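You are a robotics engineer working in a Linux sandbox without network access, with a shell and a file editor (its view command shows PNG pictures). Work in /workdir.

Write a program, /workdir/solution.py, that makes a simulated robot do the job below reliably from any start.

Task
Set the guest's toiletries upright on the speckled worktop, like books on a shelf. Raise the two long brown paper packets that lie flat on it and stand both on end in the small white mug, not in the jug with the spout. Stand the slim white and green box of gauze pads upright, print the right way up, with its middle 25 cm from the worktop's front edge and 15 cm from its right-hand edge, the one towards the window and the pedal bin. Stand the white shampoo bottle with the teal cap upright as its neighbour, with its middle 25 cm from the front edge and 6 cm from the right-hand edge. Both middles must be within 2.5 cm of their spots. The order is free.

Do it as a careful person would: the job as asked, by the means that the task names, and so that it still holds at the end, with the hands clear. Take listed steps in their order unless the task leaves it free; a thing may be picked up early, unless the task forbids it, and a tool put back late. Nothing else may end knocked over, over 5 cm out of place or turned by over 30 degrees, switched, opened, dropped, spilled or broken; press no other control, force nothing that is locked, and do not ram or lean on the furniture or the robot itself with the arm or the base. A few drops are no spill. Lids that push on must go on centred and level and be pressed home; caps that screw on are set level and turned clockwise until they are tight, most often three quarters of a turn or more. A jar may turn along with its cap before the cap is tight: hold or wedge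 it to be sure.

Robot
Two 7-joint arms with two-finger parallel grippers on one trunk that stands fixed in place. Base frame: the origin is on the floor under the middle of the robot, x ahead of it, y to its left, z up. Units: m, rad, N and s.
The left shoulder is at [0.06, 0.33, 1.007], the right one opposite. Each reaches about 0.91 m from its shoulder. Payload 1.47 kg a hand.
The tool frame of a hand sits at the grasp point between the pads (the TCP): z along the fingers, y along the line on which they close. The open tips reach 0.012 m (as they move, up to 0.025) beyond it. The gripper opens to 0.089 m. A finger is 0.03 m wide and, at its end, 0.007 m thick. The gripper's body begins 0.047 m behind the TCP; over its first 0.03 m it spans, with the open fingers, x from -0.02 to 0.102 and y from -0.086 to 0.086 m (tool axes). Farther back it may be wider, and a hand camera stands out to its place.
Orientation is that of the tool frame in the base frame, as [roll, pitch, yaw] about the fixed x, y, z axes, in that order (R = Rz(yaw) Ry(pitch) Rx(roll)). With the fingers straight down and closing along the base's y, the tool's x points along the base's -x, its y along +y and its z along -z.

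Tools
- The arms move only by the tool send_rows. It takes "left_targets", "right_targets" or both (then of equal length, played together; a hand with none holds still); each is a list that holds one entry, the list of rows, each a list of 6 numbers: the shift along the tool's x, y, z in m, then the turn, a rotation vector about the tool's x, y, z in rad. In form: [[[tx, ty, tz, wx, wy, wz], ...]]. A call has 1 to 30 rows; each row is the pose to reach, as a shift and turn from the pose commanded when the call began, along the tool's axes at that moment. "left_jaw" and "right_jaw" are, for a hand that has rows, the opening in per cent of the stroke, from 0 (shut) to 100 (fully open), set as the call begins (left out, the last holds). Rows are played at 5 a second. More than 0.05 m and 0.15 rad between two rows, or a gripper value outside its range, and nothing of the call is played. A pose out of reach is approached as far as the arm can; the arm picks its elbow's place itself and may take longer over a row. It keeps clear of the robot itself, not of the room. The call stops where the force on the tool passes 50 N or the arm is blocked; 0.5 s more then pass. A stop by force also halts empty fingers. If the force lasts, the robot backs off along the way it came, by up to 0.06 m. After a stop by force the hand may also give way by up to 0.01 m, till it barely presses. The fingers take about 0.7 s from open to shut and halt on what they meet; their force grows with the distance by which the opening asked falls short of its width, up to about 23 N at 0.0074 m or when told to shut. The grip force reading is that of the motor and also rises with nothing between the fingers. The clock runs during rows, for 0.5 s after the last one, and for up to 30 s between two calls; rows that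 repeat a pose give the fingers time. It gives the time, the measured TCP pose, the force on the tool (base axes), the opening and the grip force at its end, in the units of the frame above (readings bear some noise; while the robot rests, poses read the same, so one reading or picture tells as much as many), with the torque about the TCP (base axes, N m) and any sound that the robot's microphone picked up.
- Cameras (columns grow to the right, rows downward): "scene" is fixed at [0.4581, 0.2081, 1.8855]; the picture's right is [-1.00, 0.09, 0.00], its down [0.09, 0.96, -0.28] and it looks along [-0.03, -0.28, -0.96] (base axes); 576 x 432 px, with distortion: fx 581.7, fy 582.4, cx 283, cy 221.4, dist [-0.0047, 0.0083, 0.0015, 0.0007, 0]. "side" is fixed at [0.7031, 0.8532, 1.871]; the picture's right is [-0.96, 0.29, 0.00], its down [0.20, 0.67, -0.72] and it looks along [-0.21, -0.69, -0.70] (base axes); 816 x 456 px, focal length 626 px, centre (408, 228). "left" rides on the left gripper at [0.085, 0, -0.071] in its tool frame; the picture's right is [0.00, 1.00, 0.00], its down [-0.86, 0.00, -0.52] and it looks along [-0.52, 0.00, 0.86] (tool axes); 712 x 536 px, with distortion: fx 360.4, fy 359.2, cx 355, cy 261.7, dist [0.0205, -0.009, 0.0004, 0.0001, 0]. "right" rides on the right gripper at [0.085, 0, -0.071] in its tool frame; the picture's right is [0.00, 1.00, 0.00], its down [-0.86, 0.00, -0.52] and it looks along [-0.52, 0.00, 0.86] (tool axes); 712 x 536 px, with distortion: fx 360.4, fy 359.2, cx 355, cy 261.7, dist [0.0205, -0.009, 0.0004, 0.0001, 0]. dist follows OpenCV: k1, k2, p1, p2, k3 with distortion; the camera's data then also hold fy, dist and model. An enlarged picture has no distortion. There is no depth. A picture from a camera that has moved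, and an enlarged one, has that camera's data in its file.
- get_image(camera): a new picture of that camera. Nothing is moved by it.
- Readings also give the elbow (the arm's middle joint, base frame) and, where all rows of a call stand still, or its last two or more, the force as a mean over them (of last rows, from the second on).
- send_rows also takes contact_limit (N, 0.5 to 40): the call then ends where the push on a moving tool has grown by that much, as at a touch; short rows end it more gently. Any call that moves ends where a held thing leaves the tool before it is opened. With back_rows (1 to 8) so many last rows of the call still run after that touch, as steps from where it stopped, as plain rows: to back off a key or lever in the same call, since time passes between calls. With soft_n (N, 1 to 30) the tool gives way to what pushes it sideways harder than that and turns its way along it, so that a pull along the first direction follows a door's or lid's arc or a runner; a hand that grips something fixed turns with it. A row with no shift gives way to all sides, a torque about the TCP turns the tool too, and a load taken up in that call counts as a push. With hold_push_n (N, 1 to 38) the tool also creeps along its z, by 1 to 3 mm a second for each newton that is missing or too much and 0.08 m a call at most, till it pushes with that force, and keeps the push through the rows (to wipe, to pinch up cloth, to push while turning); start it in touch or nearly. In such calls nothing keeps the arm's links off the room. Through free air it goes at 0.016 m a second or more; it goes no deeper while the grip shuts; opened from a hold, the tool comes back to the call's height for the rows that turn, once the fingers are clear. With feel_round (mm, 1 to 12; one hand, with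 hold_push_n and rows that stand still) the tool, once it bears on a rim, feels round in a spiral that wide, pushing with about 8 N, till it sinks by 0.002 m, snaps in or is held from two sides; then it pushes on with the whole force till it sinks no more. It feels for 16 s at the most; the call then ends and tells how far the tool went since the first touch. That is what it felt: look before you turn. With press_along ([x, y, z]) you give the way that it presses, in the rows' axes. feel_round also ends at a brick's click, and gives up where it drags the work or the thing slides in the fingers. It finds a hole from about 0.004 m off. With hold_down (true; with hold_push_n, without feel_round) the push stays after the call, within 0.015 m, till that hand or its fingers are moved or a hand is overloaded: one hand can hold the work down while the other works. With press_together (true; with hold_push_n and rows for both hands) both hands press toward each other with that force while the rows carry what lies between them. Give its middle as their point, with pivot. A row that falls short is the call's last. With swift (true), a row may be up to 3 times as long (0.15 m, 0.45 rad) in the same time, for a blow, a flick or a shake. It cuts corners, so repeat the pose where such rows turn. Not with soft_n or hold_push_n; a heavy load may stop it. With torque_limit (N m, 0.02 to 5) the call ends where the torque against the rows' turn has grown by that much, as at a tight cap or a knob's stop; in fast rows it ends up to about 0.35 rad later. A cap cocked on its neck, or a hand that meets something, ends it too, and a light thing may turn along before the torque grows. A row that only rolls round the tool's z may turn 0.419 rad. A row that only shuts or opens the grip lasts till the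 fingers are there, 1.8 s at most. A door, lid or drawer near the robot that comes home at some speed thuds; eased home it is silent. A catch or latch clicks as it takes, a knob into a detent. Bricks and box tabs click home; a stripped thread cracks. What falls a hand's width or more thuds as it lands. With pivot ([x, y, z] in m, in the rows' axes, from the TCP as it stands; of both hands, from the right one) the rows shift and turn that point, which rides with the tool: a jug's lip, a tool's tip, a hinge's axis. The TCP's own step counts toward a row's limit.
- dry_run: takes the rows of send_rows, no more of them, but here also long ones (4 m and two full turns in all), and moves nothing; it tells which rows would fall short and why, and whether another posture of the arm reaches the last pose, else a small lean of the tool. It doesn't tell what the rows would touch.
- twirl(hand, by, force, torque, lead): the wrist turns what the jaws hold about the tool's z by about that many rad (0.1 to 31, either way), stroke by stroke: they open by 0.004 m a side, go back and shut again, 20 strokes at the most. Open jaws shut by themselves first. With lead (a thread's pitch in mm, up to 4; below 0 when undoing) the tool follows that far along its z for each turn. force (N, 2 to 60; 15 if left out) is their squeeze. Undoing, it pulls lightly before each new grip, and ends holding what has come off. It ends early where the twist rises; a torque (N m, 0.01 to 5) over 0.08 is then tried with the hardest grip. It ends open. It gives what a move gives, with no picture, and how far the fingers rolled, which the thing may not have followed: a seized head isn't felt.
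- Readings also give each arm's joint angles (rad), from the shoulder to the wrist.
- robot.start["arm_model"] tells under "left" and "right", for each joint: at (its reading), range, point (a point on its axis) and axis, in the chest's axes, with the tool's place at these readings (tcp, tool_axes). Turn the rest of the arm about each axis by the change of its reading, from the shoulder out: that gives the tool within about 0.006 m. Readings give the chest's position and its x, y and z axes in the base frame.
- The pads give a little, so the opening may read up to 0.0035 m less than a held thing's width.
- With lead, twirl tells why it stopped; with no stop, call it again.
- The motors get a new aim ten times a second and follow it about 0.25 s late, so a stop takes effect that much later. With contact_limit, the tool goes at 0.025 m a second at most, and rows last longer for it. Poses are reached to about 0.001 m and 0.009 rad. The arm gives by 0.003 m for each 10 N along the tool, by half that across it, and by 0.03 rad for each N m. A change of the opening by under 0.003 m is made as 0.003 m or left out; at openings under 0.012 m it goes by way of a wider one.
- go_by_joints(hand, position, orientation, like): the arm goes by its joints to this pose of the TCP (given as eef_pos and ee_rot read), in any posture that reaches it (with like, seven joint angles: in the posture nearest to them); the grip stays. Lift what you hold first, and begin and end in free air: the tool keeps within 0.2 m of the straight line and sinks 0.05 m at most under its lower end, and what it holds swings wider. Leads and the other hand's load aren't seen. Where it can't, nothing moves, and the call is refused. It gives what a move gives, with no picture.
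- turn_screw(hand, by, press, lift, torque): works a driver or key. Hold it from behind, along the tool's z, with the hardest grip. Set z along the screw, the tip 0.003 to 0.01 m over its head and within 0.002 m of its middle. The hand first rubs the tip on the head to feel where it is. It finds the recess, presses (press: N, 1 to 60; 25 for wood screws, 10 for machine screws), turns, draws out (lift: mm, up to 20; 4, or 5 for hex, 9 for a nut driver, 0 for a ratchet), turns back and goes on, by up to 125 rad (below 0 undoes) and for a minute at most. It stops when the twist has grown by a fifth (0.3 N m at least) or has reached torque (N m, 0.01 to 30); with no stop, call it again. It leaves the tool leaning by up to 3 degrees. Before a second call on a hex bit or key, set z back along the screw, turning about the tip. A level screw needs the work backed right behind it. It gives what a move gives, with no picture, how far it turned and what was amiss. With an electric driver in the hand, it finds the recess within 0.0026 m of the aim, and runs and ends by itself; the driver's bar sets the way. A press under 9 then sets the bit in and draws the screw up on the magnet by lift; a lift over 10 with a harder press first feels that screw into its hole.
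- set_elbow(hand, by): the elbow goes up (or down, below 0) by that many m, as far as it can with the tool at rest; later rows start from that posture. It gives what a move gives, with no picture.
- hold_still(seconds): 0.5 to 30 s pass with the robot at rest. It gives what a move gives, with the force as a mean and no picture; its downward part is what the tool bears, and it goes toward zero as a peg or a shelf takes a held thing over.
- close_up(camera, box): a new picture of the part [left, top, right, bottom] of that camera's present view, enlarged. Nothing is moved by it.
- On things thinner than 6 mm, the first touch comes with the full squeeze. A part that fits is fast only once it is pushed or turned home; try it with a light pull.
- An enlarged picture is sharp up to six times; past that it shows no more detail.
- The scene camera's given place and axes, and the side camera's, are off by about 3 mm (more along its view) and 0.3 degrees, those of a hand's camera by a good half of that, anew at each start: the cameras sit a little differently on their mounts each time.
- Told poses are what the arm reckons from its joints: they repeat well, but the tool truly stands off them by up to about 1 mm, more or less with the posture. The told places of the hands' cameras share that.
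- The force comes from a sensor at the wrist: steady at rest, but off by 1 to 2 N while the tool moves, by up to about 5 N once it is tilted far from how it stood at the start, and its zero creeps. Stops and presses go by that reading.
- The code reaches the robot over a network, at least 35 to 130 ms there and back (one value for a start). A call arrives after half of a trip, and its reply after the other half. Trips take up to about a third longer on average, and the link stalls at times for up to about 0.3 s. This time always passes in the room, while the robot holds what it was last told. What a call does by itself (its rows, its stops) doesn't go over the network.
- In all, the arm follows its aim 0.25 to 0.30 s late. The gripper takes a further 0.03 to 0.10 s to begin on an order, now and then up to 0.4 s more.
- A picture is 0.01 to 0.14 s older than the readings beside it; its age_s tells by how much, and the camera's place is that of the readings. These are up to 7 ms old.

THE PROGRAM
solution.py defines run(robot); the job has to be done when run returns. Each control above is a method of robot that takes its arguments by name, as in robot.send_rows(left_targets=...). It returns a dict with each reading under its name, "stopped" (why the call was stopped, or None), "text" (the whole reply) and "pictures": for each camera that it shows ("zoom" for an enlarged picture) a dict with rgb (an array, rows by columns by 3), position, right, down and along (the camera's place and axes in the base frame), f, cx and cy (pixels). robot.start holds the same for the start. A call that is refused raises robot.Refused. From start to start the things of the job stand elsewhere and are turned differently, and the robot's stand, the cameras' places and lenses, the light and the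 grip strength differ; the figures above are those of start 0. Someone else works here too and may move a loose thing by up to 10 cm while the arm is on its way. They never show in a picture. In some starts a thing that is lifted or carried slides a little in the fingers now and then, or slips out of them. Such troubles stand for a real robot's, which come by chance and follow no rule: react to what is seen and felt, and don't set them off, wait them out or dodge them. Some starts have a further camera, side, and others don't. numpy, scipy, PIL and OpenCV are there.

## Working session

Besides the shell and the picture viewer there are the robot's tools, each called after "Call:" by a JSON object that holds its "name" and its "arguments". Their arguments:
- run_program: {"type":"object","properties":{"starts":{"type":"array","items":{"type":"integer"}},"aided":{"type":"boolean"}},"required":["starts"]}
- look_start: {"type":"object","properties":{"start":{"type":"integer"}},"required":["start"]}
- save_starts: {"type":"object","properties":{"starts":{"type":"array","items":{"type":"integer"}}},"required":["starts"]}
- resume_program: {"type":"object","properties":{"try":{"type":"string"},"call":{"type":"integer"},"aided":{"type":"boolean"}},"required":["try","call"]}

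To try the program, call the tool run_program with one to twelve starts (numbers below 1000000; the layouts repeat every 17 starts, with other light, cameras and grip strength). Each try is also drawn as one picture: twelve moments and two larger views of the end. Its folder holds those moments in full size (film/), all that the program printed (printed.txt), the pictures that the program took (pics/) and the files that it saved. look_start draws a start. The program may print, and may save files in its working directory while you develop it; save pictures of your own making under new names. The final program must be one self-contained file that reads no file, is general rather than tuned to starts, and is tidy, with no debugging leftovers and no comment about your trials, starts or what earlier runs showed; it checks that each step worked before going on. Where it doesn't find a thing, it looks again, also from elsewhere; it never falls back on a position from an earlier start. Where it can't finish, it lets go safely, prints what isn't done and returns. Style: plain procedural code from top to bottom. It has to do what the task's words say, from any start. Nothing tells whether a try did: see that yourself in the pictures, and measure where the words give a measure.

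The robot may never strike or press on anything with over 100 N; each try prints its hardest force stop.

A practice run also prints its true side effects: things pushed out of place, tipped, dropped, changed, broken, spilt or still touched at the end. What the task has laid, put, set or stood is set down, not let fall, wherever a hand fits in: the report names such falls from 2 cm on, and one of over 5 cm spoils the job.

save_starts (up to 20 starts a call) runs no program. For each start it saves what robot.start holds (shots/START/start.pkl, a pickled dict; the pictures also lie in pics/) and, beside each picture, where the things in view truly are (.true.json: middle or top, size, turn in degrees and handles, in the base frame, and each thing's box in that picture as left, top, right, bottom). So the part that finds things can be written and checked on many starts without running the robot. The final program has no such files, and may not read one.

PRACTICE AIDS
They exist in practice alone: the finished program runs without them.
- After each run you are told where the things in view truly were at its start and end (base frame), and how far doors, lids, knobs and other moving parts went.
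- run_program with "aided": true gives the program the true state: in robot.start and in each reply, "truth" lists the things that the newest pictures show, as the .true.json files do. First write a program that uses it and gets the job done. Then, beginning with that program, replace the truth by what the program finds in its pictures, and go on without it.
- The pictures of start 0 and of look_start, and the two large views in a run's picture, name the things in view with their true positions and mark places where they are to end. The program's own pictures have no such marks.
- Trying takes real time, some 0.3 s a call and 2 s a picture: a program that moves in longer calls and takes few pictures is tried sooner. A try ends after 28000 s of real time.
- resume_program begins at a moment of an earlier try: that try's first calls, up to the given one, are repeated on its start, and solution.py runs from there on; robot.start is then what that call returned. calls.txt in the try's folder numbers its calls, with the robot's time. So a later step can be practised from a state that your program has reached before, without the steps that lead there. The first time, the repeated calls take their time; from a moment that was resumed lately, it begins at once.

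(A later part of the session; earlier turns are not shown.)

```bash
cd /workdir; wc -l src/*.py; cat src/p1_base.py
```

```text
  312 src/p1_base.py
  425 src/p2_vision.py
  357 src/p3_plan.py
  236 src/p4_act.py
 1330 total
"""Stand two packets in the mug, and the gauze box and the shampoo bottle on their spots.

The program looks the worktop over with the hand cameras, plans one move with a model of the arms
and the room, carries it out with further looks on the way, and repeats until all is in place.

Poses are 4 x 4 matrices in the base frame. A thing's frame sits at its middle, with x across its
wide side (or towards its handle), y across its thin side and z along its height. The worktop's
frame sits on its front right corner, with x towards the wall and y to the left.
"""
import itertools

import cv2
import numpy as np
from scipy.spatial.distance import cdist
from scipy.spatial.transform import Rotation

X, Y, Z = np.eye(3)
HANDS = ("left", "right")
PACKETS = ("packet 1", "packet 2")
TO_DO = ("box", "bottle") + PACKETS
THINGS = TO_DO + ("mug", "jug")
STROKE = 0.0888
CAMERA_PLACE = np.array([0.085, 0, -0.071])

WORKTOP_HEIGHT, WORKTOP_WIDTH, WORKTOP_DEPTH = 0.77, 0.46, 0.546
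SPOTS = {"box": (0.25, 0.15), "bottle": (0.25, 0.06)}
SIZE = {"packet": (0.039, 0.011, 0.1925), "box": (0.072, 0.026, 0.105), "bottle": (0.076, 0.044, 0.205),
        "mug": (0.078, 0.078, 0.095), "jug": (0.12, 0.12, 0.145)}
MUG_BORE, MUG_FLOOR = 0.035, 0.007

# Solids are given as x from, x to, y from, y to, z from, z to and the radius of the upright edges.
SOLIDS = {
    "packet": [(-0.0195, 0.0195, -0.006, 0.006, -0.097, 0.097, 0)],
    "box": [(-0.036, 0.036, -0.014, 0.014, -0.053, 0.053, 0)],
    "bottle": [(-0.038, 0.038, -0.022, 0.022, -0.103, 0.045, 0.018), (-0.032, 0.032, -0.021, 0.021, 0.04, 0.06, 0.02),
               (-0.022, 0.022, -0.025, 0.025, 0.06, 0.103, 0.02)],
    "mug": [(-0.039, 0.039, -0.039, 0.039, -0.048, 0.048, 0.039), (0.03, 0.078, -0.008, 0.008, -0.03, 0.04, 0)],
    "jug": [(-0.066, 0.06, -0.06, 0.06, -0.073, 0.073, 0.06), (0.05, 0.098, -0.008, 0.008, -0.05, 0.06, 0)],
}
FURNITURE = [(0, 0.55, 0, 1.0, -0.8, 0, 0)]
KEEP_OUT = [
    (0.42, 0.6, 0, 0.5, 0, 0.3, 0),           # back strip of the worktop, where other bottles are kept
    (0.26, 0.6, 0.46, 1.0, 0, 0.25, 0.06),    # kettle corner of the next unit
    (0.34, 0.41, 0.425, 0.5, 0, 0.25, 0.02),  # kettle handle
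    (0.16, 0.3, 0.47, 0.7, 0, 0.04, 0),       # sponge
    (0.34, 0.6, 0.04, 0.9, 0.565, 1.2, 0),    # shelf
    (0.54, 1.0, -1, 2, -1, 2, 0),             # back wall
    (-2, 1, -1, -0.39, -1, 2, 0),             # window wall
    (-0.33, 0.38, -1, -0.35, 0.29, 0.35, 0),  # window sill
    (-1.5, -0.54, -1, -0.04, -1, 2, 0),       # tall cupboard
]
STAND = [(-0.17, 0.17, -0.45, 0.45, 0.6, 0.75, 0), (-0.15, -0.07, -0.04, 0.04, 0.7, 2.0, 0.04),
         (-0.2, 0.02, -0.1, 0.1, 1.5, 2.0, 0.05)]

# Spheres round the right arm when it points straight up: link, centre from the shoulder, radius.
ARM_SPHERES = [
    (0, 0, 0, -0.2, 0.05), (0, 0, 0, -0.1, 0.05), (0, 0, 0, 0, 0.06),
    (1, 0, 0.075, 0, 0.06), (1, 0, 0.075, 0.06, 0.055), (1, 0, 0.03, 0.12, 0.06), (1, 0, 0, 0.18, 0.055),
    (2, 0.02, 0.01, 0.25, 0.06), (2, 0.052, 0.04, 0.293, 0.06), (2, 0.052, -0.02, 0.293, 0.06),
    (3, 0.052, -0.085, 0.293, 0.06), (3, 0.015, -0.08, 0.33, 0.056), (3, -0.025, -0.07, 0.37, 0.056),
    (3, -0.025, -0.03, 0.42, 0.056), (3, -0.025, 0, 0.46, 0.05), (4, -0.025, 0, 0.515, 0.048),
    (4, -0.025, -0.045, 0.555, 0.04), (4, -0.025, -0.07, 0.595, 0.038), (4, -0.025, -0.062, 0.635, 0.044),
    (5, -0.025, -0.015, 0.635, 0.046), (5, -0.025, 0.03, 0.635, 0.048), (5, -0.062, 0.01, 0.655, 0.05),
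    (5, -0.101, 0, 0.625, 0.044), (5, -0.101, 0, 0.67, 0.044), (5, -0.101, 0, 0.715, 0.046),
]


# ---------------------------------------------------------------- geometry

def kind_of(name):
    return name.split()[0]


def without(things, name):
    return {other: T for other, T in things.items() if other != name}


def unit(v):
    return v / np.maximum(np.linalg.norm(v, axis=-1, keepdims=True), 1e-9)


def heading(angle):
    return np.stack([np.cos(angle), np.sin(angle), np.zeros_like(angle, float)], -1)


def turn(vector):
    return Rotation.from_rotvec(vector).as_matrix()


def axes(z, x):
    """Rotation with the given z axis, and its x axis as near to x as can be."""
    z = unit(np.asarray(z, float))
    x = unit(x - z * np.sum(x * z, -1, keepdims=True))
    return np.stack([x, np.cross(z, x), np.broadcast_to(z, x.shape)], -1)


def pose(place, rotation=np.eye(3)):
    place, rotation = np.asarray(place, float), np.asarray(rotation)
    T = np.zeros(np.broadcast_shapes(place.shape[:-1], rotation.shape[:-2]) + (4, 4))
    T[..., :3, :3], T[..., :3, 3], T[..., 3, 3] = rotation, place, 1
    return T


def shifted(T, by):
    return pose(T[:3, 3] + by, T[:3, :3])


def at_height(T, z):
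    return shifted(T, (z - T[2, 3]) * Z)


def apply(T, points):
    """Points (n x 3) under one pose or many."""
    return np.asarray(points) @ np.swapaxes(T[..., :3, :3], -1, -2) + T[..., None, :3, 3]


def local(T, points):
    return (points - T[:3, 3]) @ T[:3, :3]


def apart(A, B):
    """Distance and angle between two poses."""
    return np.linalg.norm(A[:3, 3] - B[:3, 3]), Rotation.from_matrix(A[:3, :3].T @ B[:3, :3]).magnitude()


def grid(*ranges):
    return np.stack(np.meshgrid(*ranges, indexing="ij"), -1).reshape(-1, len(ranges)).astype(float)


def line(A, B, step=0.025, long_way=False, least=0):
    """Poses in even steps from just after A up to B, and more than the least number of them."""
    spin = Rotation.from_matrix(A[:3, :3].T @ B[:3, :3]).as_rotvec()
    if long_way:
        spin = spin - 2 * np.pi * unit(spin)
    shift = B[:3, 3] - A[:3, 3]
    count = int(max(np.linalg.norm(shift) / step, np.linalg.norm(spin) / 0.1, least)) + 1
    share = np.arange(1, count + 1)[:, None] / count
    return pose(A[:3, 3] + share * shift, A[:3, :3] @ turn(share * spin))


def through(corners, step=0.025):
    return np.concatenate([line(A, B, step) for A, B in zip(corners, corners[1:])])


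def gaps(points, radii, solids):
    """Distance from each sphere to the nearest of the solids, a list of (frame, solid)."""
    frames, sizes = np.array([frame for frame, _ in solids]), np.array([solid for _, solid in solids])
    low, high, rounding = sizes[:, None, 0:6:2], sizes[:, None, 1:6:2], sizes[:, None, 6]
    inside = (points.reshape(-1, 3) - frames[:, None, :3, 3]) @ frames[:, :3, :3]
    out = np.abs(inside - (low + high) / 2) - (high - low) / 2
    a, b, c = out[..., 0] + rounding, out[..., 1] + rounding, out[..., 2]
    side = np.sqrt(np.maximum(a, 0) ** 2 + np.maximum(b, 0) ** 2) + np.minimum(np.maximum(a, b), 0) - rounding
    whole = np.sqrt(np.maximum(side, 0) ** 2 + np.maximum(c, 0) ** 2) + np.minimum(np.maximum(side, c), 0)
    return whole.min(0).reshape(points.shape[:-1]) - radii


def gap_along(poses, spheres, solids):
    """Least distance to the solids of spheres (n x 4) that ride on the poses."""
    return gaps(apply(poses, spheres[:, :3]), spheres[:, 3], solids).min()


def half_height(name, T):
    """How far a thing reaches below its middle."""
    return np.abs(T[2, :3]) @ SIZE[kind_of(name)] / 2


def mug_floor(mug):
    return mug[:3, 3] + (MUG_FLOOR - SIZE["mug"][2] / 2) * Z


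def thing_spheres(name):
    """Spheres that fill a thing."""
    wide, thin, tall = SIZE[kind_of(name)]
    radius = thin / 2
    across, along = wide / 2 - radius, tall / 2 - min(radius, 0.02)
    centres = grid(np.linspace(-across, across, 3), [0], np.linspace(-along, along, int(tall / 0.018)))
    return np.c_[centres, np.full(len(centres), radius)]


# ---------------------------------------------------------------- model of the robot

def tip_reach(opening):
    """How far the finger tips stand beyond the TCP; they swing forward as they shut."""
    return np.sqrt(0.055 ** 2 - (opening / 2 - 0.009) ** 2) - 0.03


def finger_spheres(opening):
    tip = tip_reach(opening)
    return np.array([(x, side * (opening / 2 + out), tip - back, out) for side in (-1, 1) for x in (-0.01, 0, 0.01)
                     for back, out in ((0.004, 0.005), (0.014, 0.006), (0.025, 0.0075), (0.036, 0.008))])


def palm_spheres(opening):
    """The gripper without its fingers: links, body, camera and the box on its back."""
    tip, half = tip_reach(opening), opening / 2
    spheres = [(x, side * (half + out), tip - back, 0.011) for side in (-1, 1) for x in (-0.006, 0.006)
               for out, back in ((0.014, 0.045), (0.023, 0.062), (0.032, 0.08))]
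    spheres += [(x, y, -0.062, 0.019) for x in (-0.005, 0.016) for y in (-0.037, -0.012, 0.012, 0.037)]
    spheres += [(x, y, z, radius) for x, z, radius in ((0.003, -0.085, 0.033), (0, -0.12, 0.039))
                for y in (-0.024, 0, 0.024)]
    spheres += [(-0.043, y, z, 0.018) for y in (-0.009, 0.009) for z in (-0.09, -0.11)]
    spheres += [(0.092, 0, -0.083, 0.021), (0.068, 0, -0.1, 0.012), (0.048, 0, -0.113, 0.012), (0, 0, -0.168, 0.054)]
    return np.array(spheres)


def hand_spheres(opening):
    return np.vstack([finger_spheres(opening), palm_spheres(opening)])


def make_arm(start, hand):
    model = start["arm_model"][hand]
    chest = pose(start["chest position"], np.array(start["chest axes"]).T)
    points, along = apply(chest, model["point"]), unit(np.array(model["axis"]) @ chest[:3, :3].T)
    twist = np.zeros((7, 4, 4))
    twist[:, :3, :3] = np.cross(np.eye(3), along[:, None])
    twist[:, :3, 3] = np.cross(points, along)
    limits = np.array(model["range"]) + (0.15, -0.15)
    limits[3], limits[5] = (0.5, 2.7), (-0.9, 2.5)
    arm = {"at": np.array(model["at"]), "twist": twist, "twist2": twist @ twist, "points": points, "along": along,
           "limits": limits, "tool": chest @ pose(model["tcp"], axes(model["tool_axes"][2], model["tool_axes"][0]))}
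    table = np.array(ARM_SPHERES) * (1, 1, -1 if hand == "left" else 1, 1, 1)
    arm["link"], arm["radii"] = table[:, 0].astype(int), table[:, 4]
    upright = np.linalg.inv(links(arm, np.zeros(7)))[arm["link"]]
    arm["centres"] = np.einsum("nij,nj->ni", upright, np.c_[table[:, 1:4] + points[0], np.ones(len(table))])
    return arm


def links(arm, joints):
    """How each link has moved from where the arm's model shows it."""
    angle = (joints - arm["at"])[..., None, None]
    moves = np.eye(4) + np.sin(angle) * arm["twist"] + (1 - np.cos(angle)) * arm["twist2"]
    for i in range(1, 7):
        moves[..., i, :, :] = moves[..., i - 1, :, :] @ moves[..., i, :, :]
    return moves


def tool_at(arm, joints):
    return links(arm, joints)[..., 6, :, :] @ arm["tool"]


def arm_centres(arm, joints):
    return np.einsum("...nij,nj->...ni", links(arm, joints)[..., arm["link"], :3, :], arm["centres"])


def step_towards(arm, joints, goal):
    """The least joint motion towards a tool pose, as the arm itself would choose it, and the miss before it."""
    moves = links(arm, joints)
    tool = moves[6] @ arm["tool"]
    along = np.einsum("nij,nj->ni", moves[:, :3, :3], arm["along"])
    points = np.einsum("nij,nj->ni", moves[:, :3, :3], arm["points"]) + moves[:, :3, 3]
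    jacobian = np.vstack([np.cross(along, tool[:3, 3] - points).T, along.T])
    miss = np.r_[goal[:3, 3] - tool[:3, 3], cv2.Rodrigues(goal[:3, :3] @ tool[:3, :3].T)[0].ravel()]
    step = jacobian.T @ np.linalg.solve(jacobian @ jacobian.T + 1e-5 * np.eye(6), miss)
    return step, np.linalg.norm(miss)


def follow(arm, joints, path):
    """The joint angles along a path, or None if the arm cannot follow it smoothly."""
    trail = []
    for goal in path:
        before = joints
        for _ in range(2):
            step, miss = step_towards(arm, joints, goal)
            joints = joints + step
        if miss > 0.03 or np.abs(joints - before).max() > 0.3 or not within_limits(arm, joints, before):
            return None
        trail.append(joints)
    return np.array(trail)


def within_limits(arm, joints, before=None):
    """Whether the joints are within their limits, or at least on their way back from before."""
    low, high = arm["limits"].T
    if before is not None:
        low, high = np.minimum(low, before - 0.01), np.maximum(high, before + 0.01)
    return bool(np.all((joints >= low) & (joints <= high)))


def postures(arm, goal):
    """Joint angles that reach a tool pose, with the elbow upright and swung to either side."""
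    wrist = goal[:3, 3] - 0.25 * goal[:3, 2] - arm["points"][0]
    facing = np.arctan2(wrist[1], wrist[0]) * np.sign(arm["along"][0, 2])
    found = []
    for swing in (0, -0.7, 0.7, -1.3, 1.3):
        joints = np.array([facing - swing, 0.1, swing, 1.8, 0, 1.0, 0])
        roll = tool_at(arm, joints)[:3, :3].T @ goal[:3, 0]
        joints[6] = np.arctan2(roll[1], roll[0]) * np.sign(arm["along"][6] @ arm["tool"][:3, 2])
        for _ in range(25):
            step, miss = step_towards(arm, joints, goal)
            joints = joints + step * min(1, 0.4 / (np.abs(step).max() + 1e-9))
            if miss < 1e-4:
                break
        joints[6] = (joints[6] + np.pi) % (2 * np.pi) - np.pi
        if miss < 1e-3 and within_limits(arm, joints) and all(np.abs(joints - q).max() > 0.25 for q in found):
            found.append(joints)
    return found


def robot_spheres(S, hand):
    """Spheres round an arm and its hand as they stand now."""
    arm, palm = S["arm"][hand], hand_spheres(S["now"][hand + "_opening"])
    return np.vstack([np.c_[arm_centres(arm, joints_of(S, hand)), arm["radii"]],
                      np.c_[apply(tool_of(S, hand), palm[:, :3]), palm[:, 3]]])


def joints_of(S, hand):
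    return np.array(S["now"][hand + "_joint angles"])


def tool_of(S, hand):
    return pose(S["now"][hand + "_eef_pos"], Rotation.from_euler("xyz", S["now"][hand + "_ee_rot"]).as_matrix())
```

```bash
cd /workdir; cat src/p2_vision.py
```

```text
# ---------------------------------------------------------------- what the things look like

BROWN, TEAL, GREEN = 2, 3, 4  # layers of a picture's cues, after the two that hold its edges


def ring(wide, thin, rounding, height, count=20):
    """Points round a level rectangle with rounded corners, given by its half sizes."""
    way = heading((np.arange(count) + 0.5) * 2 * np.pi / count)
    return rounding * way + np.sign(way) * (wide - rounding, thin - rounding, 0) + height * Z


def handle(path, half_width):
    """Rings round a strap that follows a path of (x, z) points."""
    path = np.insert(np.array(path), 1, 0, axis=1)
    outward, way = np.cross(unit(np.gradient(path, axis=0)), Y), heading((np.arange(8) + 0.5) * np.pi / 4)
    return path[:, None] + 0.005 * way[:, :1] * outward[:, None] + half_width * way[:, 1:2] * Y


def edge_points(begin, end, one_side, other_side, sharp):
    """Rows of point, direction, the normals of the two faces that meet there, and whether they meet sharply."""
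    count = max(round(np.linalg.norm(end - begin) / 0.012), 1)
    return [np.r_[begin + (end - begin) * (i + 0.5) / count, unit(end - begin), one_side, other_side, sharp]
            for i in range(count)]


def skin_edges(rings, ends=(), sharp=False):
    """Edges of a skin over rings: those along it, and those round the end rings named."""
    rings, rows = np.array(rings), []
    ahead = np.roll(rings, -1, 1)
    normals = unit(np.cross(ahead[1:] - rings[:-1], rings[1:] - ahead[:-1]))
    normals *= np.sign(np.sum(normals * (rings[1:] - rings[1:].mean(1, keepdims=True))))
    for i, j in np.ndindex(normals.shape[:2]):
        rows += edge_points(rings[i, j], rings[i + 1, j], normals[i, j], normals[i, j - 1], sharp)
    for end, j in itertools.product(ends, range(rings.shape[1])):
        rows += edge_points(rings[end, j], ahead[end, j], normals[end, j], Z if end else -Z, True)
    return rows


def marks(layer, weight, points, normal):
    """Rows of point, normal, cue layer and weight; a weight below 0 says that the colour is not there."""
    return np.c_[points, np.broadcast_to(normal, points.shape), [(layer, weight)] * len(points)]


def make_looks():
    """For each kind, its edges and its colour marks."""
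    corners, along = ring(0.019, 0.0965, 0, 0, 4)[:, (0, 2, 1)], np.linspace(-0.088, 0.088, 12)
    packet = [row for i in range(4) for row in edge_points(corners[i - 1], corners[i], Y, -Y, True)]
    around = np.vstack([grid((-0.026, 0.026), [0], along), grid((-0.012, 0, 0.012), [0], (-0.103, 0.103))])
    packet_marks = [marks(BROWN, weight, points, side * Y) for side in (-1, 1)
                    for weight, points in ((1, grid((-0.013, 0, 0.013), [0], along)), (-0.6, around))]

    box = skin_edges([ring(0.0345, 0.012, 0, height, 4) for height in (-0.0515, 0.0515)], (0, -1), True)
    box_marks = [marks(GREEN, 1, grid(np.linspace(-0.025, 0.025, 5), (-0.011, -0.004, 0.004, 0.011), [0.0525]), Z),
                 marks(GREEN, -1, grid((-0.045, 0.045), (-0.008, 0, 0.008), [0.0525]), Z)]
    for side, (weight, across, heights) in itertools.product((-1, 1), (
            (1, (-0.027, -0.009, 0.009, 0.027), (0.052, -0.036, -0.043)),
            (1, (0,), (0.021, 0.017)), (1, (-0.007, 0.007), (-0.001, -0.006)),
            (-1, (-0.026, 0.026), (0.035, 0.018, 0, -0.018)), (-1, (-0.008, 0.008), (0.034, -0.02)))):
        box_marks.append(marks(GREEN, weight, grid(across, [side * 0.013], heights), side * Y))

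    body = [ring(0.021, 0.021, 0.017, height) * (1.8, 1, 1) for height in (-0.1035, 0.034)]
    cap = [ring(0.019, 0.019, 0.019, height) for height in (0.075, 0.102)]
    bottle = skin_edges(body + [ring(0.022, 0.019, 0.019, 0.064)], (0,)) + skin_edges(cap, (0, -1))
    bottle_marks = [marks(TEAL, 1, grid((-0.01, 0, 0.01), (-0.01, 0, 0.01), [0.1025]), Z)]
    for weight, height in ((1, 0.081), (1, 0.095), (-0.5, 0.062)):
        points = ring(0.02, 0.02, 0.02, height, 12)
        bottle_marks.append(marks(TEAL, weight, points, unit(points * (1, 1, 0))))

    mug = skin_edges([ring(0.038, 0.038, 0.038, height, 24) for height in (-0.048, 0.046)], (0, -1))
    mug += skin_edges(handle([(0.042, 0.025), (0.055, 0.028), (0.068, 0.02), (0.072, 0.003), (0.062, -0.02),
                              (0.044, -0.033)], 0.007))
    jug = skin_edges([ring(0.05, 0.05, 0.05, -0.073, 28), ring(0.058, 0.058, 0.058, 0.072, 28)], (0, -1))
    jug += skin_edges(handle([(0.062, 0.054), (0.084, 0.054), (0.091, 0.043), (0.091, -0.022), (0.082, -0.036),
                              (0.058, -0.039)], 0.006))
    plain = [np.zeros((0, 8))]
    return {kind: (np.array(edges), np.vstack(colours)) for kind, edges, colours in (
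        ("packet", packet, packet_marks), ("box", box, box_marks), ("bottle", bottle, bottle_marks),
        ("mug", mug, plain), ("jug", jug, plain))}


LOOKS = make_looks()


# ---------------------------------------------------------------- pictures

def camera_pose(picture):
    return pose(picture["position"], np.array([picture["right"], picture["down"], picture["along"]]).T)


def view_of(picture, camera):
    return {"pose": camera, "f": picture["f"], "centre": np.array([picture["cx"], picture["cy"]]),
            "size": np.array(picture["rgb"].shape[1::-1])}


def project(view, points):
    """Pixels and depths of points."""
    seen = local(view["pose"], points)
    depth = np.maximum(seen[..., 2:], 1e-3)
    return view["centre"] + view["f"] * seen[..., :2] / depth, depth[..., 0]


def in_picture(view, pixels):
    return np.all((pixels > 2) & (pixels < view["size"] - 3), -1)


def sample(image, pixels):
    column, row = np.rint(pixels).astype(int).T
    return image[row, column]


def ramp(values, low, high):
    return np.clip((values - low) / (high - low), 0, 1)


def add_cues(S, hand, view):
    """Work out a picture's edges, as strength with doubled angle, and how brown, teal and green it is."""
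    image = np.log(cv2.GaussianBlur(view["rgb"].astype(np.float32), (0, 0), 0.9) + 6)
    warm, leafy = image[..., 0] - image[..., 2], image[..., 1] - (image[..., 0] + image[..., 2]) / 2
    pixels, _ = project(view, apply(S["top"], grid(np.linspace(0.04, 0.38, 24), np.linspace(0.04, 0.42, 24), [0])))
    pixels = pixels[in_picture(view, pixels)]
    if len(pixels) > 300 and not S["held"]:
        S["white"][hand] = np.median(sample(warm, pixels)), np.median(sample(leafy, pixels))
    warm, leafy = warm - S["white"][hand][0], leafy - S["white"][hand][1]
    layers = np.dstack([image.mean(2), 0.5 * warm])
    across, down = (cv2.Sobel(layers, -1, *order, scale=1 / 8) for order in ((1, 0), (0, 1)))
    strongest = cv2.dilate(np.sum(across ** 2 + down ** 2, 2), np.ones((3, 3))) + 0.012 ** 2
    printed = cv2.morphologyEx(cv2.GaussianBlur(leafy - 0.2 * np.abs(warm), (0, 0), 1.2), cv2.MORPH_TOPHAT,
                               np.ones((21, 21)))
    view["cues"] = np.dstack([
        np.sum(across ** 2 - down ** 2, 2) / strongest, np.sum(2 * across * down, 2) / strongest,
        ramp(warm, 0.28, 0.52) * ramp(leafy / np.maximum(warm, 0.1), 0.42, 0.3) * ramp(leafy, 0, 0.05),
        ramp(-warm, 0.2, 0.45) * ramp(leafy, 0.02, 0.1),
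        np.clip((printed - 0.018) / 0.035, 0, 2)]).astype(np.float32)
    view["blurred"] = {}
    return view


def take_view(S, hand):
    """A picture of a hand's camera, enlarged to the part that shows the worktop and what stands on it."""
    first = S["robot"].start
    mount = np.linalg.inv(tool_of({"now": first}, hand)) @ camera_pose(first["pictures"][hand])
    whole = view_of(first["pictures"][hand], tool_of(S, hand) @ mount)
    region = np.vstack([grid((-0.05, 0.42), (-0.05, 0.6), [0]),
                        grid((0, 0.4), (0.03, 0.42), [0.32 if S["held"] else 0.21])])
    pixels = np.clip(project(whole, apply(S["top"], region))[0], 0, whole["size"])
    half = whole["size"] / 2 * max((np.ptp(pixels, axis=0) / whole["size"]).max(), 0.4)
    middle = np.clip((pixels.min(0) + pixels.max(0)) / 2, half, whole["size"] - half)
    box = [int(side) for side in np.r_[middle - half, middle + half]]
    picture = S["robot"].close_up(camera=hand, box=box)["pictures"]["zoom"]
    return add_cues(S, hand, {**view_of(picture, camera_pose(picture)), "rgb": picture["rgb"],
                              "robot": np.vstack([robot_spheres(S, side) for side in HANDS])})


def cues_of(view, blur):
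    """The cues blurred by about so many pixels, scaled so that a clean edge still gives 1."""
    level = int(np.clip(np.rint(2 * np.log2(blur)), 0, 8))
    if level not in view["blurred"]:
        sigma = 2 ** (level / 2)
        gain = np.float32([np.hypot(1, sigma)] * 2 + [1] * 3)
        view["blurred"][level] = cv2.GaussianBlur(view["cues"], (0, 0), sigma) * gain
    return view["blurred"][level]


def cover(view, things, blank):
    """For each pixel, the depth behind which the robot or a thing hides the view. Things in blank hide it all."""
    pixels, depths = project(view, view["robot"][:, :3])
    circle = view["f"] * ring(1, 1, 1, 0, 12)[:, :2]
    shapes = [(depth - radius, depth - radius, pixel + circle * radius / (depth - radius / 2))
              for pixel, depth, radius in zip(pixels, depths, view["robot"][:, 3]) if depth > 1.5 * radius]
    for name, T in things.items():
        for x0, x1, y0, y1, z0, z1, rounding in SOLIDS[kind_of(name)]:
            rim = ring((x1 - x0) / 2 + 0.002, (y1 - y0) / 2, rounding, 0, 12) + ((x0 + x1) / 2, (y0 + y1) / 2, 0)
            levels = np.linspace(z0, z1, int((z1 - z0) / 0.025) + 2)
            for low, high in zip(levels, levels[1:]):
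                pixels, depths = project(view, apply(T, np.vstack([rim + low * Z, rim + high * Z])))
                if depths.min() > 0.01:
                    depth = 0 if name in blank else depths.min()
                    shapes.append((depth, depth, pixels))
        if name == "mug":
            pixels, depths = project(view, apply(T, ring(MUG_BORE, MUG_BORE, MUG_BORE, SIZE["mug"][2] / 2)))
            if depths.min() > 0.02:
                shapes.append((depths.min() - 0.01, depths.max() + SIZE["mug"][2], pixels))
    depth_map = np.full(view["size"][::-1], 9, np.float32)
    for _, depth, pixels in sorted(shapes, key=lambda shape: -shape[0]):
        cv2.fillConvexPoly(depth_map, cv2.convexHull(np.clip(pixels, -9999, 9999).astype(np.int32)), float(depth))
    return depth_map


# ---------------------------------------------------------------- finding things

# The least score at which a fit is believed, and the score above which no better one is looked for.
SCORES = {"packet": (0.45, 0.68), "box": (0.3, 0.4), "bottle": (0.33, 0.52), "mug": (0.38, 0.46), "jug": (0.38, 0.44)}
LEAST_SHOWN = 18  # points of a thing's outline that must be in sight to tell anything about it
SEARCH_ORDER = ("bottle", "jug", "mug", "box") + PACKETS
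RESTS = {"upright": np.eye(3), "flat": turn(-np.pi / 2 * X), "on edge": turn(np.pi / 2 * Y)}
WAYS_TO_REST = {"packet": ("flat", "in the mug", "leaning"), "box": ("upright", "flat", "on edge", "leaning"),
                "bottle": ("upright", "flat", "leaning"), "mug": ("upright",), "jug": ("upright",)}
SLIDING, LOOSE, GRIPPED = np.array([(1, 1, 0, 0, 0, 25), (1, 1, 1, 15, 15, 20), (1, 0.3, 1, 2, 12, 2)])


def visible(view, seen_from, points, facing):
    """For a model's points under many poses: the pose and point numbers, pixels and rays of those in sight."""
    which, point = np.nonzero(facing)
    rays = (seen_from[:, :3, :3] @ points.T + seen_from[:, :3, 3:])[which, :, point]
    pixels = view["centre"] + view["f"] * rays[:, :2] / np.maximum(rays[:, 2:], 1e-3)
    shown = np.flatnonzero(in_picture(view, pixels) & (rays[:, 2] > 0.02))
    shown = shown[sample(view["cover"], pixels[shown]) > rays[shown, 2]]
    return which[shown], point[shown], pixels[shown], rays[shown]


def match(views, kind, poses, tolerance, stride=1):
    """How well a thing at each pose agrees with the pictures (about 0 to 1), and how much of it they show."""
    edges, colours = LOOKS[kind][0][::stride], LOOKS[kind][1][::stride]
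    sums, middle = np.zeros((4, len(poses))), poses[:, :3, 3].mean(0)
    for view in views:
        seen_from = np.linalg.inv(view["pose"]) @ poses
        eyes = -np.einsum("nij,ni->nj", seen_from[:, :3, :3], seen_from[:, :3, 3])
        cues = cues_of(view, tolerance * view["f"] / max(np.linalg.norm(middle - view["pose"][:3, 3]), 0.15))
        one, other, front = (eyes @ normals.T > np.sum(points * normals, 1) + least for points, normals, least in (
            (edges[:, :3], edges[:, 6:9], 0), (edges[:, :3], edges[:, 9:12], 0),
            (colours[:, :3], colours[:, 3:6], 0.2 * np.linalg.norm(eyes, axis=1, keepdims=True))))
        which, point, pixels, rays = visible(view, seen_from, edges[:, :3],
                                             (one ^ other) | (one & (edges[:, 12] > 0)))
        way = (seen_from[:, :3, :3] @ edges[:, 3:6].T)[which, :, point]
        way = way[:, :2] - rays[:, :2] / rays[:, 2:] * way[:, 2:]
        length, found = np.sum(way ** 2, 1) + 1e-9, sample(cues, pixels)
        agree = (found[:, 0] * (way[:, 1] ** 2 - way[:, 0] ** 2) - 2 * found[:, 1] * way[:, 0] * way[:, 1]) / length
        weight = np.minimum(np.sqrt(length), 1)
        sums[0] += np.bincount(which, weight * np.tanh(np.maximum(1.3 * agree, -0.3)), len(poses))
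        sums[1] += np.bincount(which, weight, len(poses))
        which, point, pixels, _ = visible(view, seen_from, colours[:, :3], front)
        found = sample(cues, pixels)[np.arange(len(point)), colours[point, 6].astype(int)]
        sums[2] += np.bincount(which, colours[point, 7] * np.minimum(found, 1), len(poses))
        sums[3] += np.bincount(which, np.maximum(colours[point, 7], 0), len(poses))
    outline, colour = sums[0] / (sums[1] + 8 / stride), sums[2] / (sums[3] + 4 / stride)
    if not len(colours):
        return outline, sums[1] * stride
    return (outline + colour) / 4 + np.minimum(outline, colour) / 2, np.minimum(sums[1], 3 * sums[3]) * stride


def best_fit(views, kind, poses, freedom, expected=None, frame=None):
    """The best pose that can be reached from a choice of poses, with its score and how much of it shows.

    The best of the choice are improved by random steps that shrink. Freedom scales the shifts along and turns
    about the frame's axes; without a frame, about the base's axes through the thing's middle. Where the
    pictures leave it open, the fit stays near the expected pose; least so lengthwise, where only the ends tell.
    """
    def merit(poses, tolerance, stride=1):
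        scores = np.concatenate([match(views, kind, poses[i:i + 3000], tolerance, stride)[0]
                                 for i in range(0, len(poses), 3000)])
        if expected is None:
            return scores
        off = apply(poses - expected, np.outer((-0.5, 0.5), SIZE[kind])) @ expected[:3, :3]
        return scores - np.linalg.norm(off * (4, 4, 0.7), axis=2).mean(1)

    if len(poses) > 1500:
        poses = poses[np.argsort(-merit(poses, 0.006, 3))[:1500]]
    poses = poses[np.argsort(-merit(poses, 0.005))[:48 if expected is None else 8]]
    dice = np.random.default_rng(0)
    for step in (0.005, 0.004, 0.003, 0.003, 0.002, 0.002, 0.0015, 0.001, 0.001):
        shape = (len(poses), max(60 * np.count_nonzero(freedom) // len(poses), 12), 6)
        moves = dice.normal(size=shape) * freedom * step * (dice.random(shape) < 0.7)
        moves[:, 0] = 0
        about = pose(poses[:, None, :3, 3]) if frame is None else frame
        moved = pose(moves[..., :3], turn(moves[..., 3:].reshape(-1, 3)).reshape(*shape[:2], 3, 3))
        tried = about @ moved @ np.linalg.inv(about) @ poses[:, None]
        scores = merit(tried.reshape(-1, 4, 4), max(0.7 * step, 0.0015)).reshape(shape[:2])
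        poses = tried[np.arange(len(poses)), scores.argmax(1)][np.argsort(-scores.max(1))][:(len(poses) + 1) // 2]
    score, shown = match(views, kind, poses[:1], 0.002)
    return {"pose": poses[0], "score": score[0], "shown": shown[0]}


def covered(views, things, name, blank=()):
    """The views, each with what hides a thing in it."""
    return [{**view, "cover": cover(view, without(things, name), blank)} for view in views]


def all_over(S, name, height, rotation, others):
    """A coarse grid of a thing's poses at a height, slid and turned all over the worktop and clear of the others."""
    places = apply(S["top"], grid(np.arange(0, 0.42, 0.01), np.arange(0, 0.66, 0.01), [0])) * (1, 1, 0) + height * Z
    solids = [(T, SOLIDS[kind_of(other)][0]) for other, T in others.items() if other not in PACKETS]
    if solids:
        places = places[gaps(places, 0.4 * SIZE[kind_of(name)][1], solids) > 0]
    same_turned = name in PACKETS or (name in SPOTS and rotation[2, 2] > 0.99)
    turns = np.arange(0, np.pi if same_turned else 2 * np.pi, np.pi / (12 if name in TO_DO else 4))
    return np.concatenate([pose(places, turn(yaw * Z) @ rotation) for yaw in turns])


def brown_poses(S, views):
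    """Poses of a packet along random lines through the places in the air that look brown from all sides."""
    points = apply(S["top"], grid(*(np.arange(0.01, end, 0.008) for end in (0.44, 0.66, 0.23))))
    votes, sights = np.zeros((2, len(points)))
    for view in views:
        _, point, pixels, _ = visible(view, np.linalg.inv(view["pose"])[None], points, np.ones((1, len(points))))
        votes[point] += sample(cues_of(view, 3), pixels)[:, BROWN]
        sights[point] += 1
    points, dice = points[(votes > 0.55 * sights) & (sights > 1)], np.random.default_rng(0)
    if len(points) < 5:
        return np.zeros((0, 4, 4))
    inner, end = points[dice.integers(len(points), size=(2, 9000))]
    along = unit(end - inner + 1e-4)
    return pose(end - (SIZE["packet"][2] / 2 - 0.004) * along, axes(along, dice.normal(size=along.shape)))


def standing_poses(floor, poses):
    """Those of a packet's poses that come from the mug's floor, slid along their length to stand on it."""
    poses = poses[poses[:, 2, 2] > 0.78]
    along = poses[:, :3, 2]
    feet = poses[:, :3, 3] - along * (poses[:, 2, 3:] - floor[2]) / along[:, 2:]
    poses = pose(feet + along * SIZE["packet"][2] / 2, poses[:, :3, :3])
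    return poses[np.linalg.norm(feet - floor, axis=1) < MUG_BORE]


def search(S, views, name, others):
    """The best fit of a thing however it rests, the likelier ways first."""
    kind, views, best = kind_of(name), covered(views, others, name, PACKETS), {"score": 0}
    for way in WAYS_TO_REST[kind]:
        freedom, frame = LOOSE, None
        if way in RESTS:
            height = S["top"][2, 3] + half_height(name, pose(Z, RESTS[way]))
            poses, freedom = all_over(S, name, height, RESTS[way], others), SLIDING
        elif way == "in the mug" and "mug" in others:
            frame = pose(mug_floor(others["mug"]))
            poses, freedom = standing_poses(frame[:3, 3], brown_poses(S, views)), LOOSE * (1, 1, 0, 0.5, 0.5, 1)
        elif name in PACKETS:
            poses = brown_poses(S, views)
        else:
            poses = np.array([best["pose"]] * 48 if "pose" in best else [])
        if len(poses):
            fit = best_fit(views, kind, poses, freedom, frame=frame)
            if fit["shown"] > LEAST_SHOWN and fit["score"] > best["score"] + (0.1 if way == "leaning" else 0):
                best = fit
        if best["score"] > SCORES[kind][1]:
            break
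    return best


def find_things(S, views):
    """Find all things afresh. The two packets look alike, so each keeps the name of the nearer one before."""
    before, found = S["things"], {}
    for name in SEARCH_ORDER:
        fit = search(S, views, name, found)
        if fit["score"] > SCORES[kind_of(name)][0]:
            found[name] = fit["pose"]
    S["things"] = found
    if all(name in found and name in before for name in PACKETS):
        moved = cdist(*([things[name][:3, 3] for name in PACKETS] for things in (before, found)))
        if 2 * np.trace(moved) > moved.sum():
            found.update(zip(PACKETS, [found[name] for name in PACKETS[::-1]]))


def follow_held(S, views):
    """Measure how the held thing has slid and turned between the fingers."""
    name, hand = S["held"]
    tool, T, shifts = tool_of(S, hand), S["things"][name], np.arange(-0.032, 0.033, 0.008)
    moves = grid(shifts, [0], shifts, np.arange(-0.6, 0.61, 0.1))
    poses = np.concatenate([tool @ pose(moves[:, :3], turn(moves[:, 3:] * Y)) @ np.linalg.inv(tool) @ T,
                            T @ pose(grid([0], [0], np.arange(-0.06, 0.061, 0.004)))])
    fit = best_fit(covered(views, S["things"], name), kind_of(name), poses, GRIPPED, T, tool)
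    if fit["score"] > SCORES[kind_of(name)][0]:
        S["things"][name] = fit["pose"]


def follow_resting(S, views, name, T):
    """Where a thing is now that rested at a pose and may have been slid away; None if it is not to be seen."""
    kind, (least, sure), shifts = kind_of(name), SCORES[kind_of(name)], np.arange(-0.032, 0.033, 0.008)
    views = covered(views, S["things"], name, PACKETS if name in PACKETS else ())
    if match(views, kind, T[None], 0.002)[1][0] < LEAST_SHOWN:
        return T
    fit = best_fit(views, kind, pose(T[:3, 3] + grid(shifts, shifts, [0]), T[:3, :3]), SLIDING, T)
    if fit["score"] < sure:
        poses = all_over(S, name, T[2, 3], T[:3, :3], without(S["things"], name))
        far = best_fit(views, kind, poses[np.linalg.norm(poses[:, :3, 3] - T[:3, 3], axis=1) < 0.16], SLIDING)
        if far["score"] > fit["score"] + 0.08 and far["shown"] > LEAST_SHOWN:
            fit = far
    if fit["score"] < least:
        return None
    near = [view for view in views if apart(view["pose"], T)[0] < 0.35]
    distance, angle = apart(T, fit["pose"])
    moved = distance > 0.015 or angle > 0.35
    return fit["pose"] if moved or match(near, kind, T[None], 0.002)[1][0] > LEAST_SHOWN else T


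def follow_things(S, views):
    """Bring the known things up to date. Returns the names of those that are no longer to be seen."""
    things, gone = S["things"], []
    inside = {name: np.linalg.inv(things["mug"]) @ things[name] for name in PACKETS if in_mug(S, name)}
    held = S["held"] and S["held"][0]
    if held:
        follow_held(S, views)
    for name in [name for name in things if name not in inside and name != held]:
        T = follow_resting(S, views, name, things[name])
        if T is None:
            gone.append(name)
        else:
            things[name] = T
    things.update({name: things["mug"] @ T for name, T in inside.items() if name != held})
    return gone


def find_worktop(S, views):
    """Fit the front and right-hand edges, where the light top meets the darker room. True if both are clear."""
    offsets, along = np.arange(-0.12, 0.12, 0.001), np.linspace(0.14, 0.34, 21)
    lights = [np.log(cv2.GaussianBlur(view["rgb"].mean(2), (0, 0), 1) + 6) for view in views]
    fits = []
    for yaw in np.radians(np.arange(-10, 10.1, 0.5)):
        frame, corner, clearness = S["top"] @ pose((0, 0, 0), turn(yaw * Z)), np.zeros(3), []
        for axis, order in enumerate(((0, 1, 2), (1, 0, 2))):
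            points = apply(frame, grid(offsets, along, [0])[:, order]).reshape(len(offsets), -1, 3)
            steps = []
            for view, light in zip(views, lights):
                pixels = project(view, points)[0]
                shown = in_picture(view, pixels)
                values = sample(light, (pixels * shown[..., None]).reshape(-1, 2)).reshape(shown.shape)
                steps.append(np.tanh(1.5 * (values[4:] - values[:-4])) * shown[4:] * shown[:-4])
            steps = np.mean(steps, (0, 2))
            corner[axis] = offsets[steps.argmax() + 2]
            clearness.append(steps.max())
        fits.append((sum(clearness), min(clearness), frame @ pose(corner)))
    _, clearness, top = max(fits, key=lambda fit: fit[0])
    if clearness > 0.15:
        S["top"] = top
    return clearness > 0.15
```

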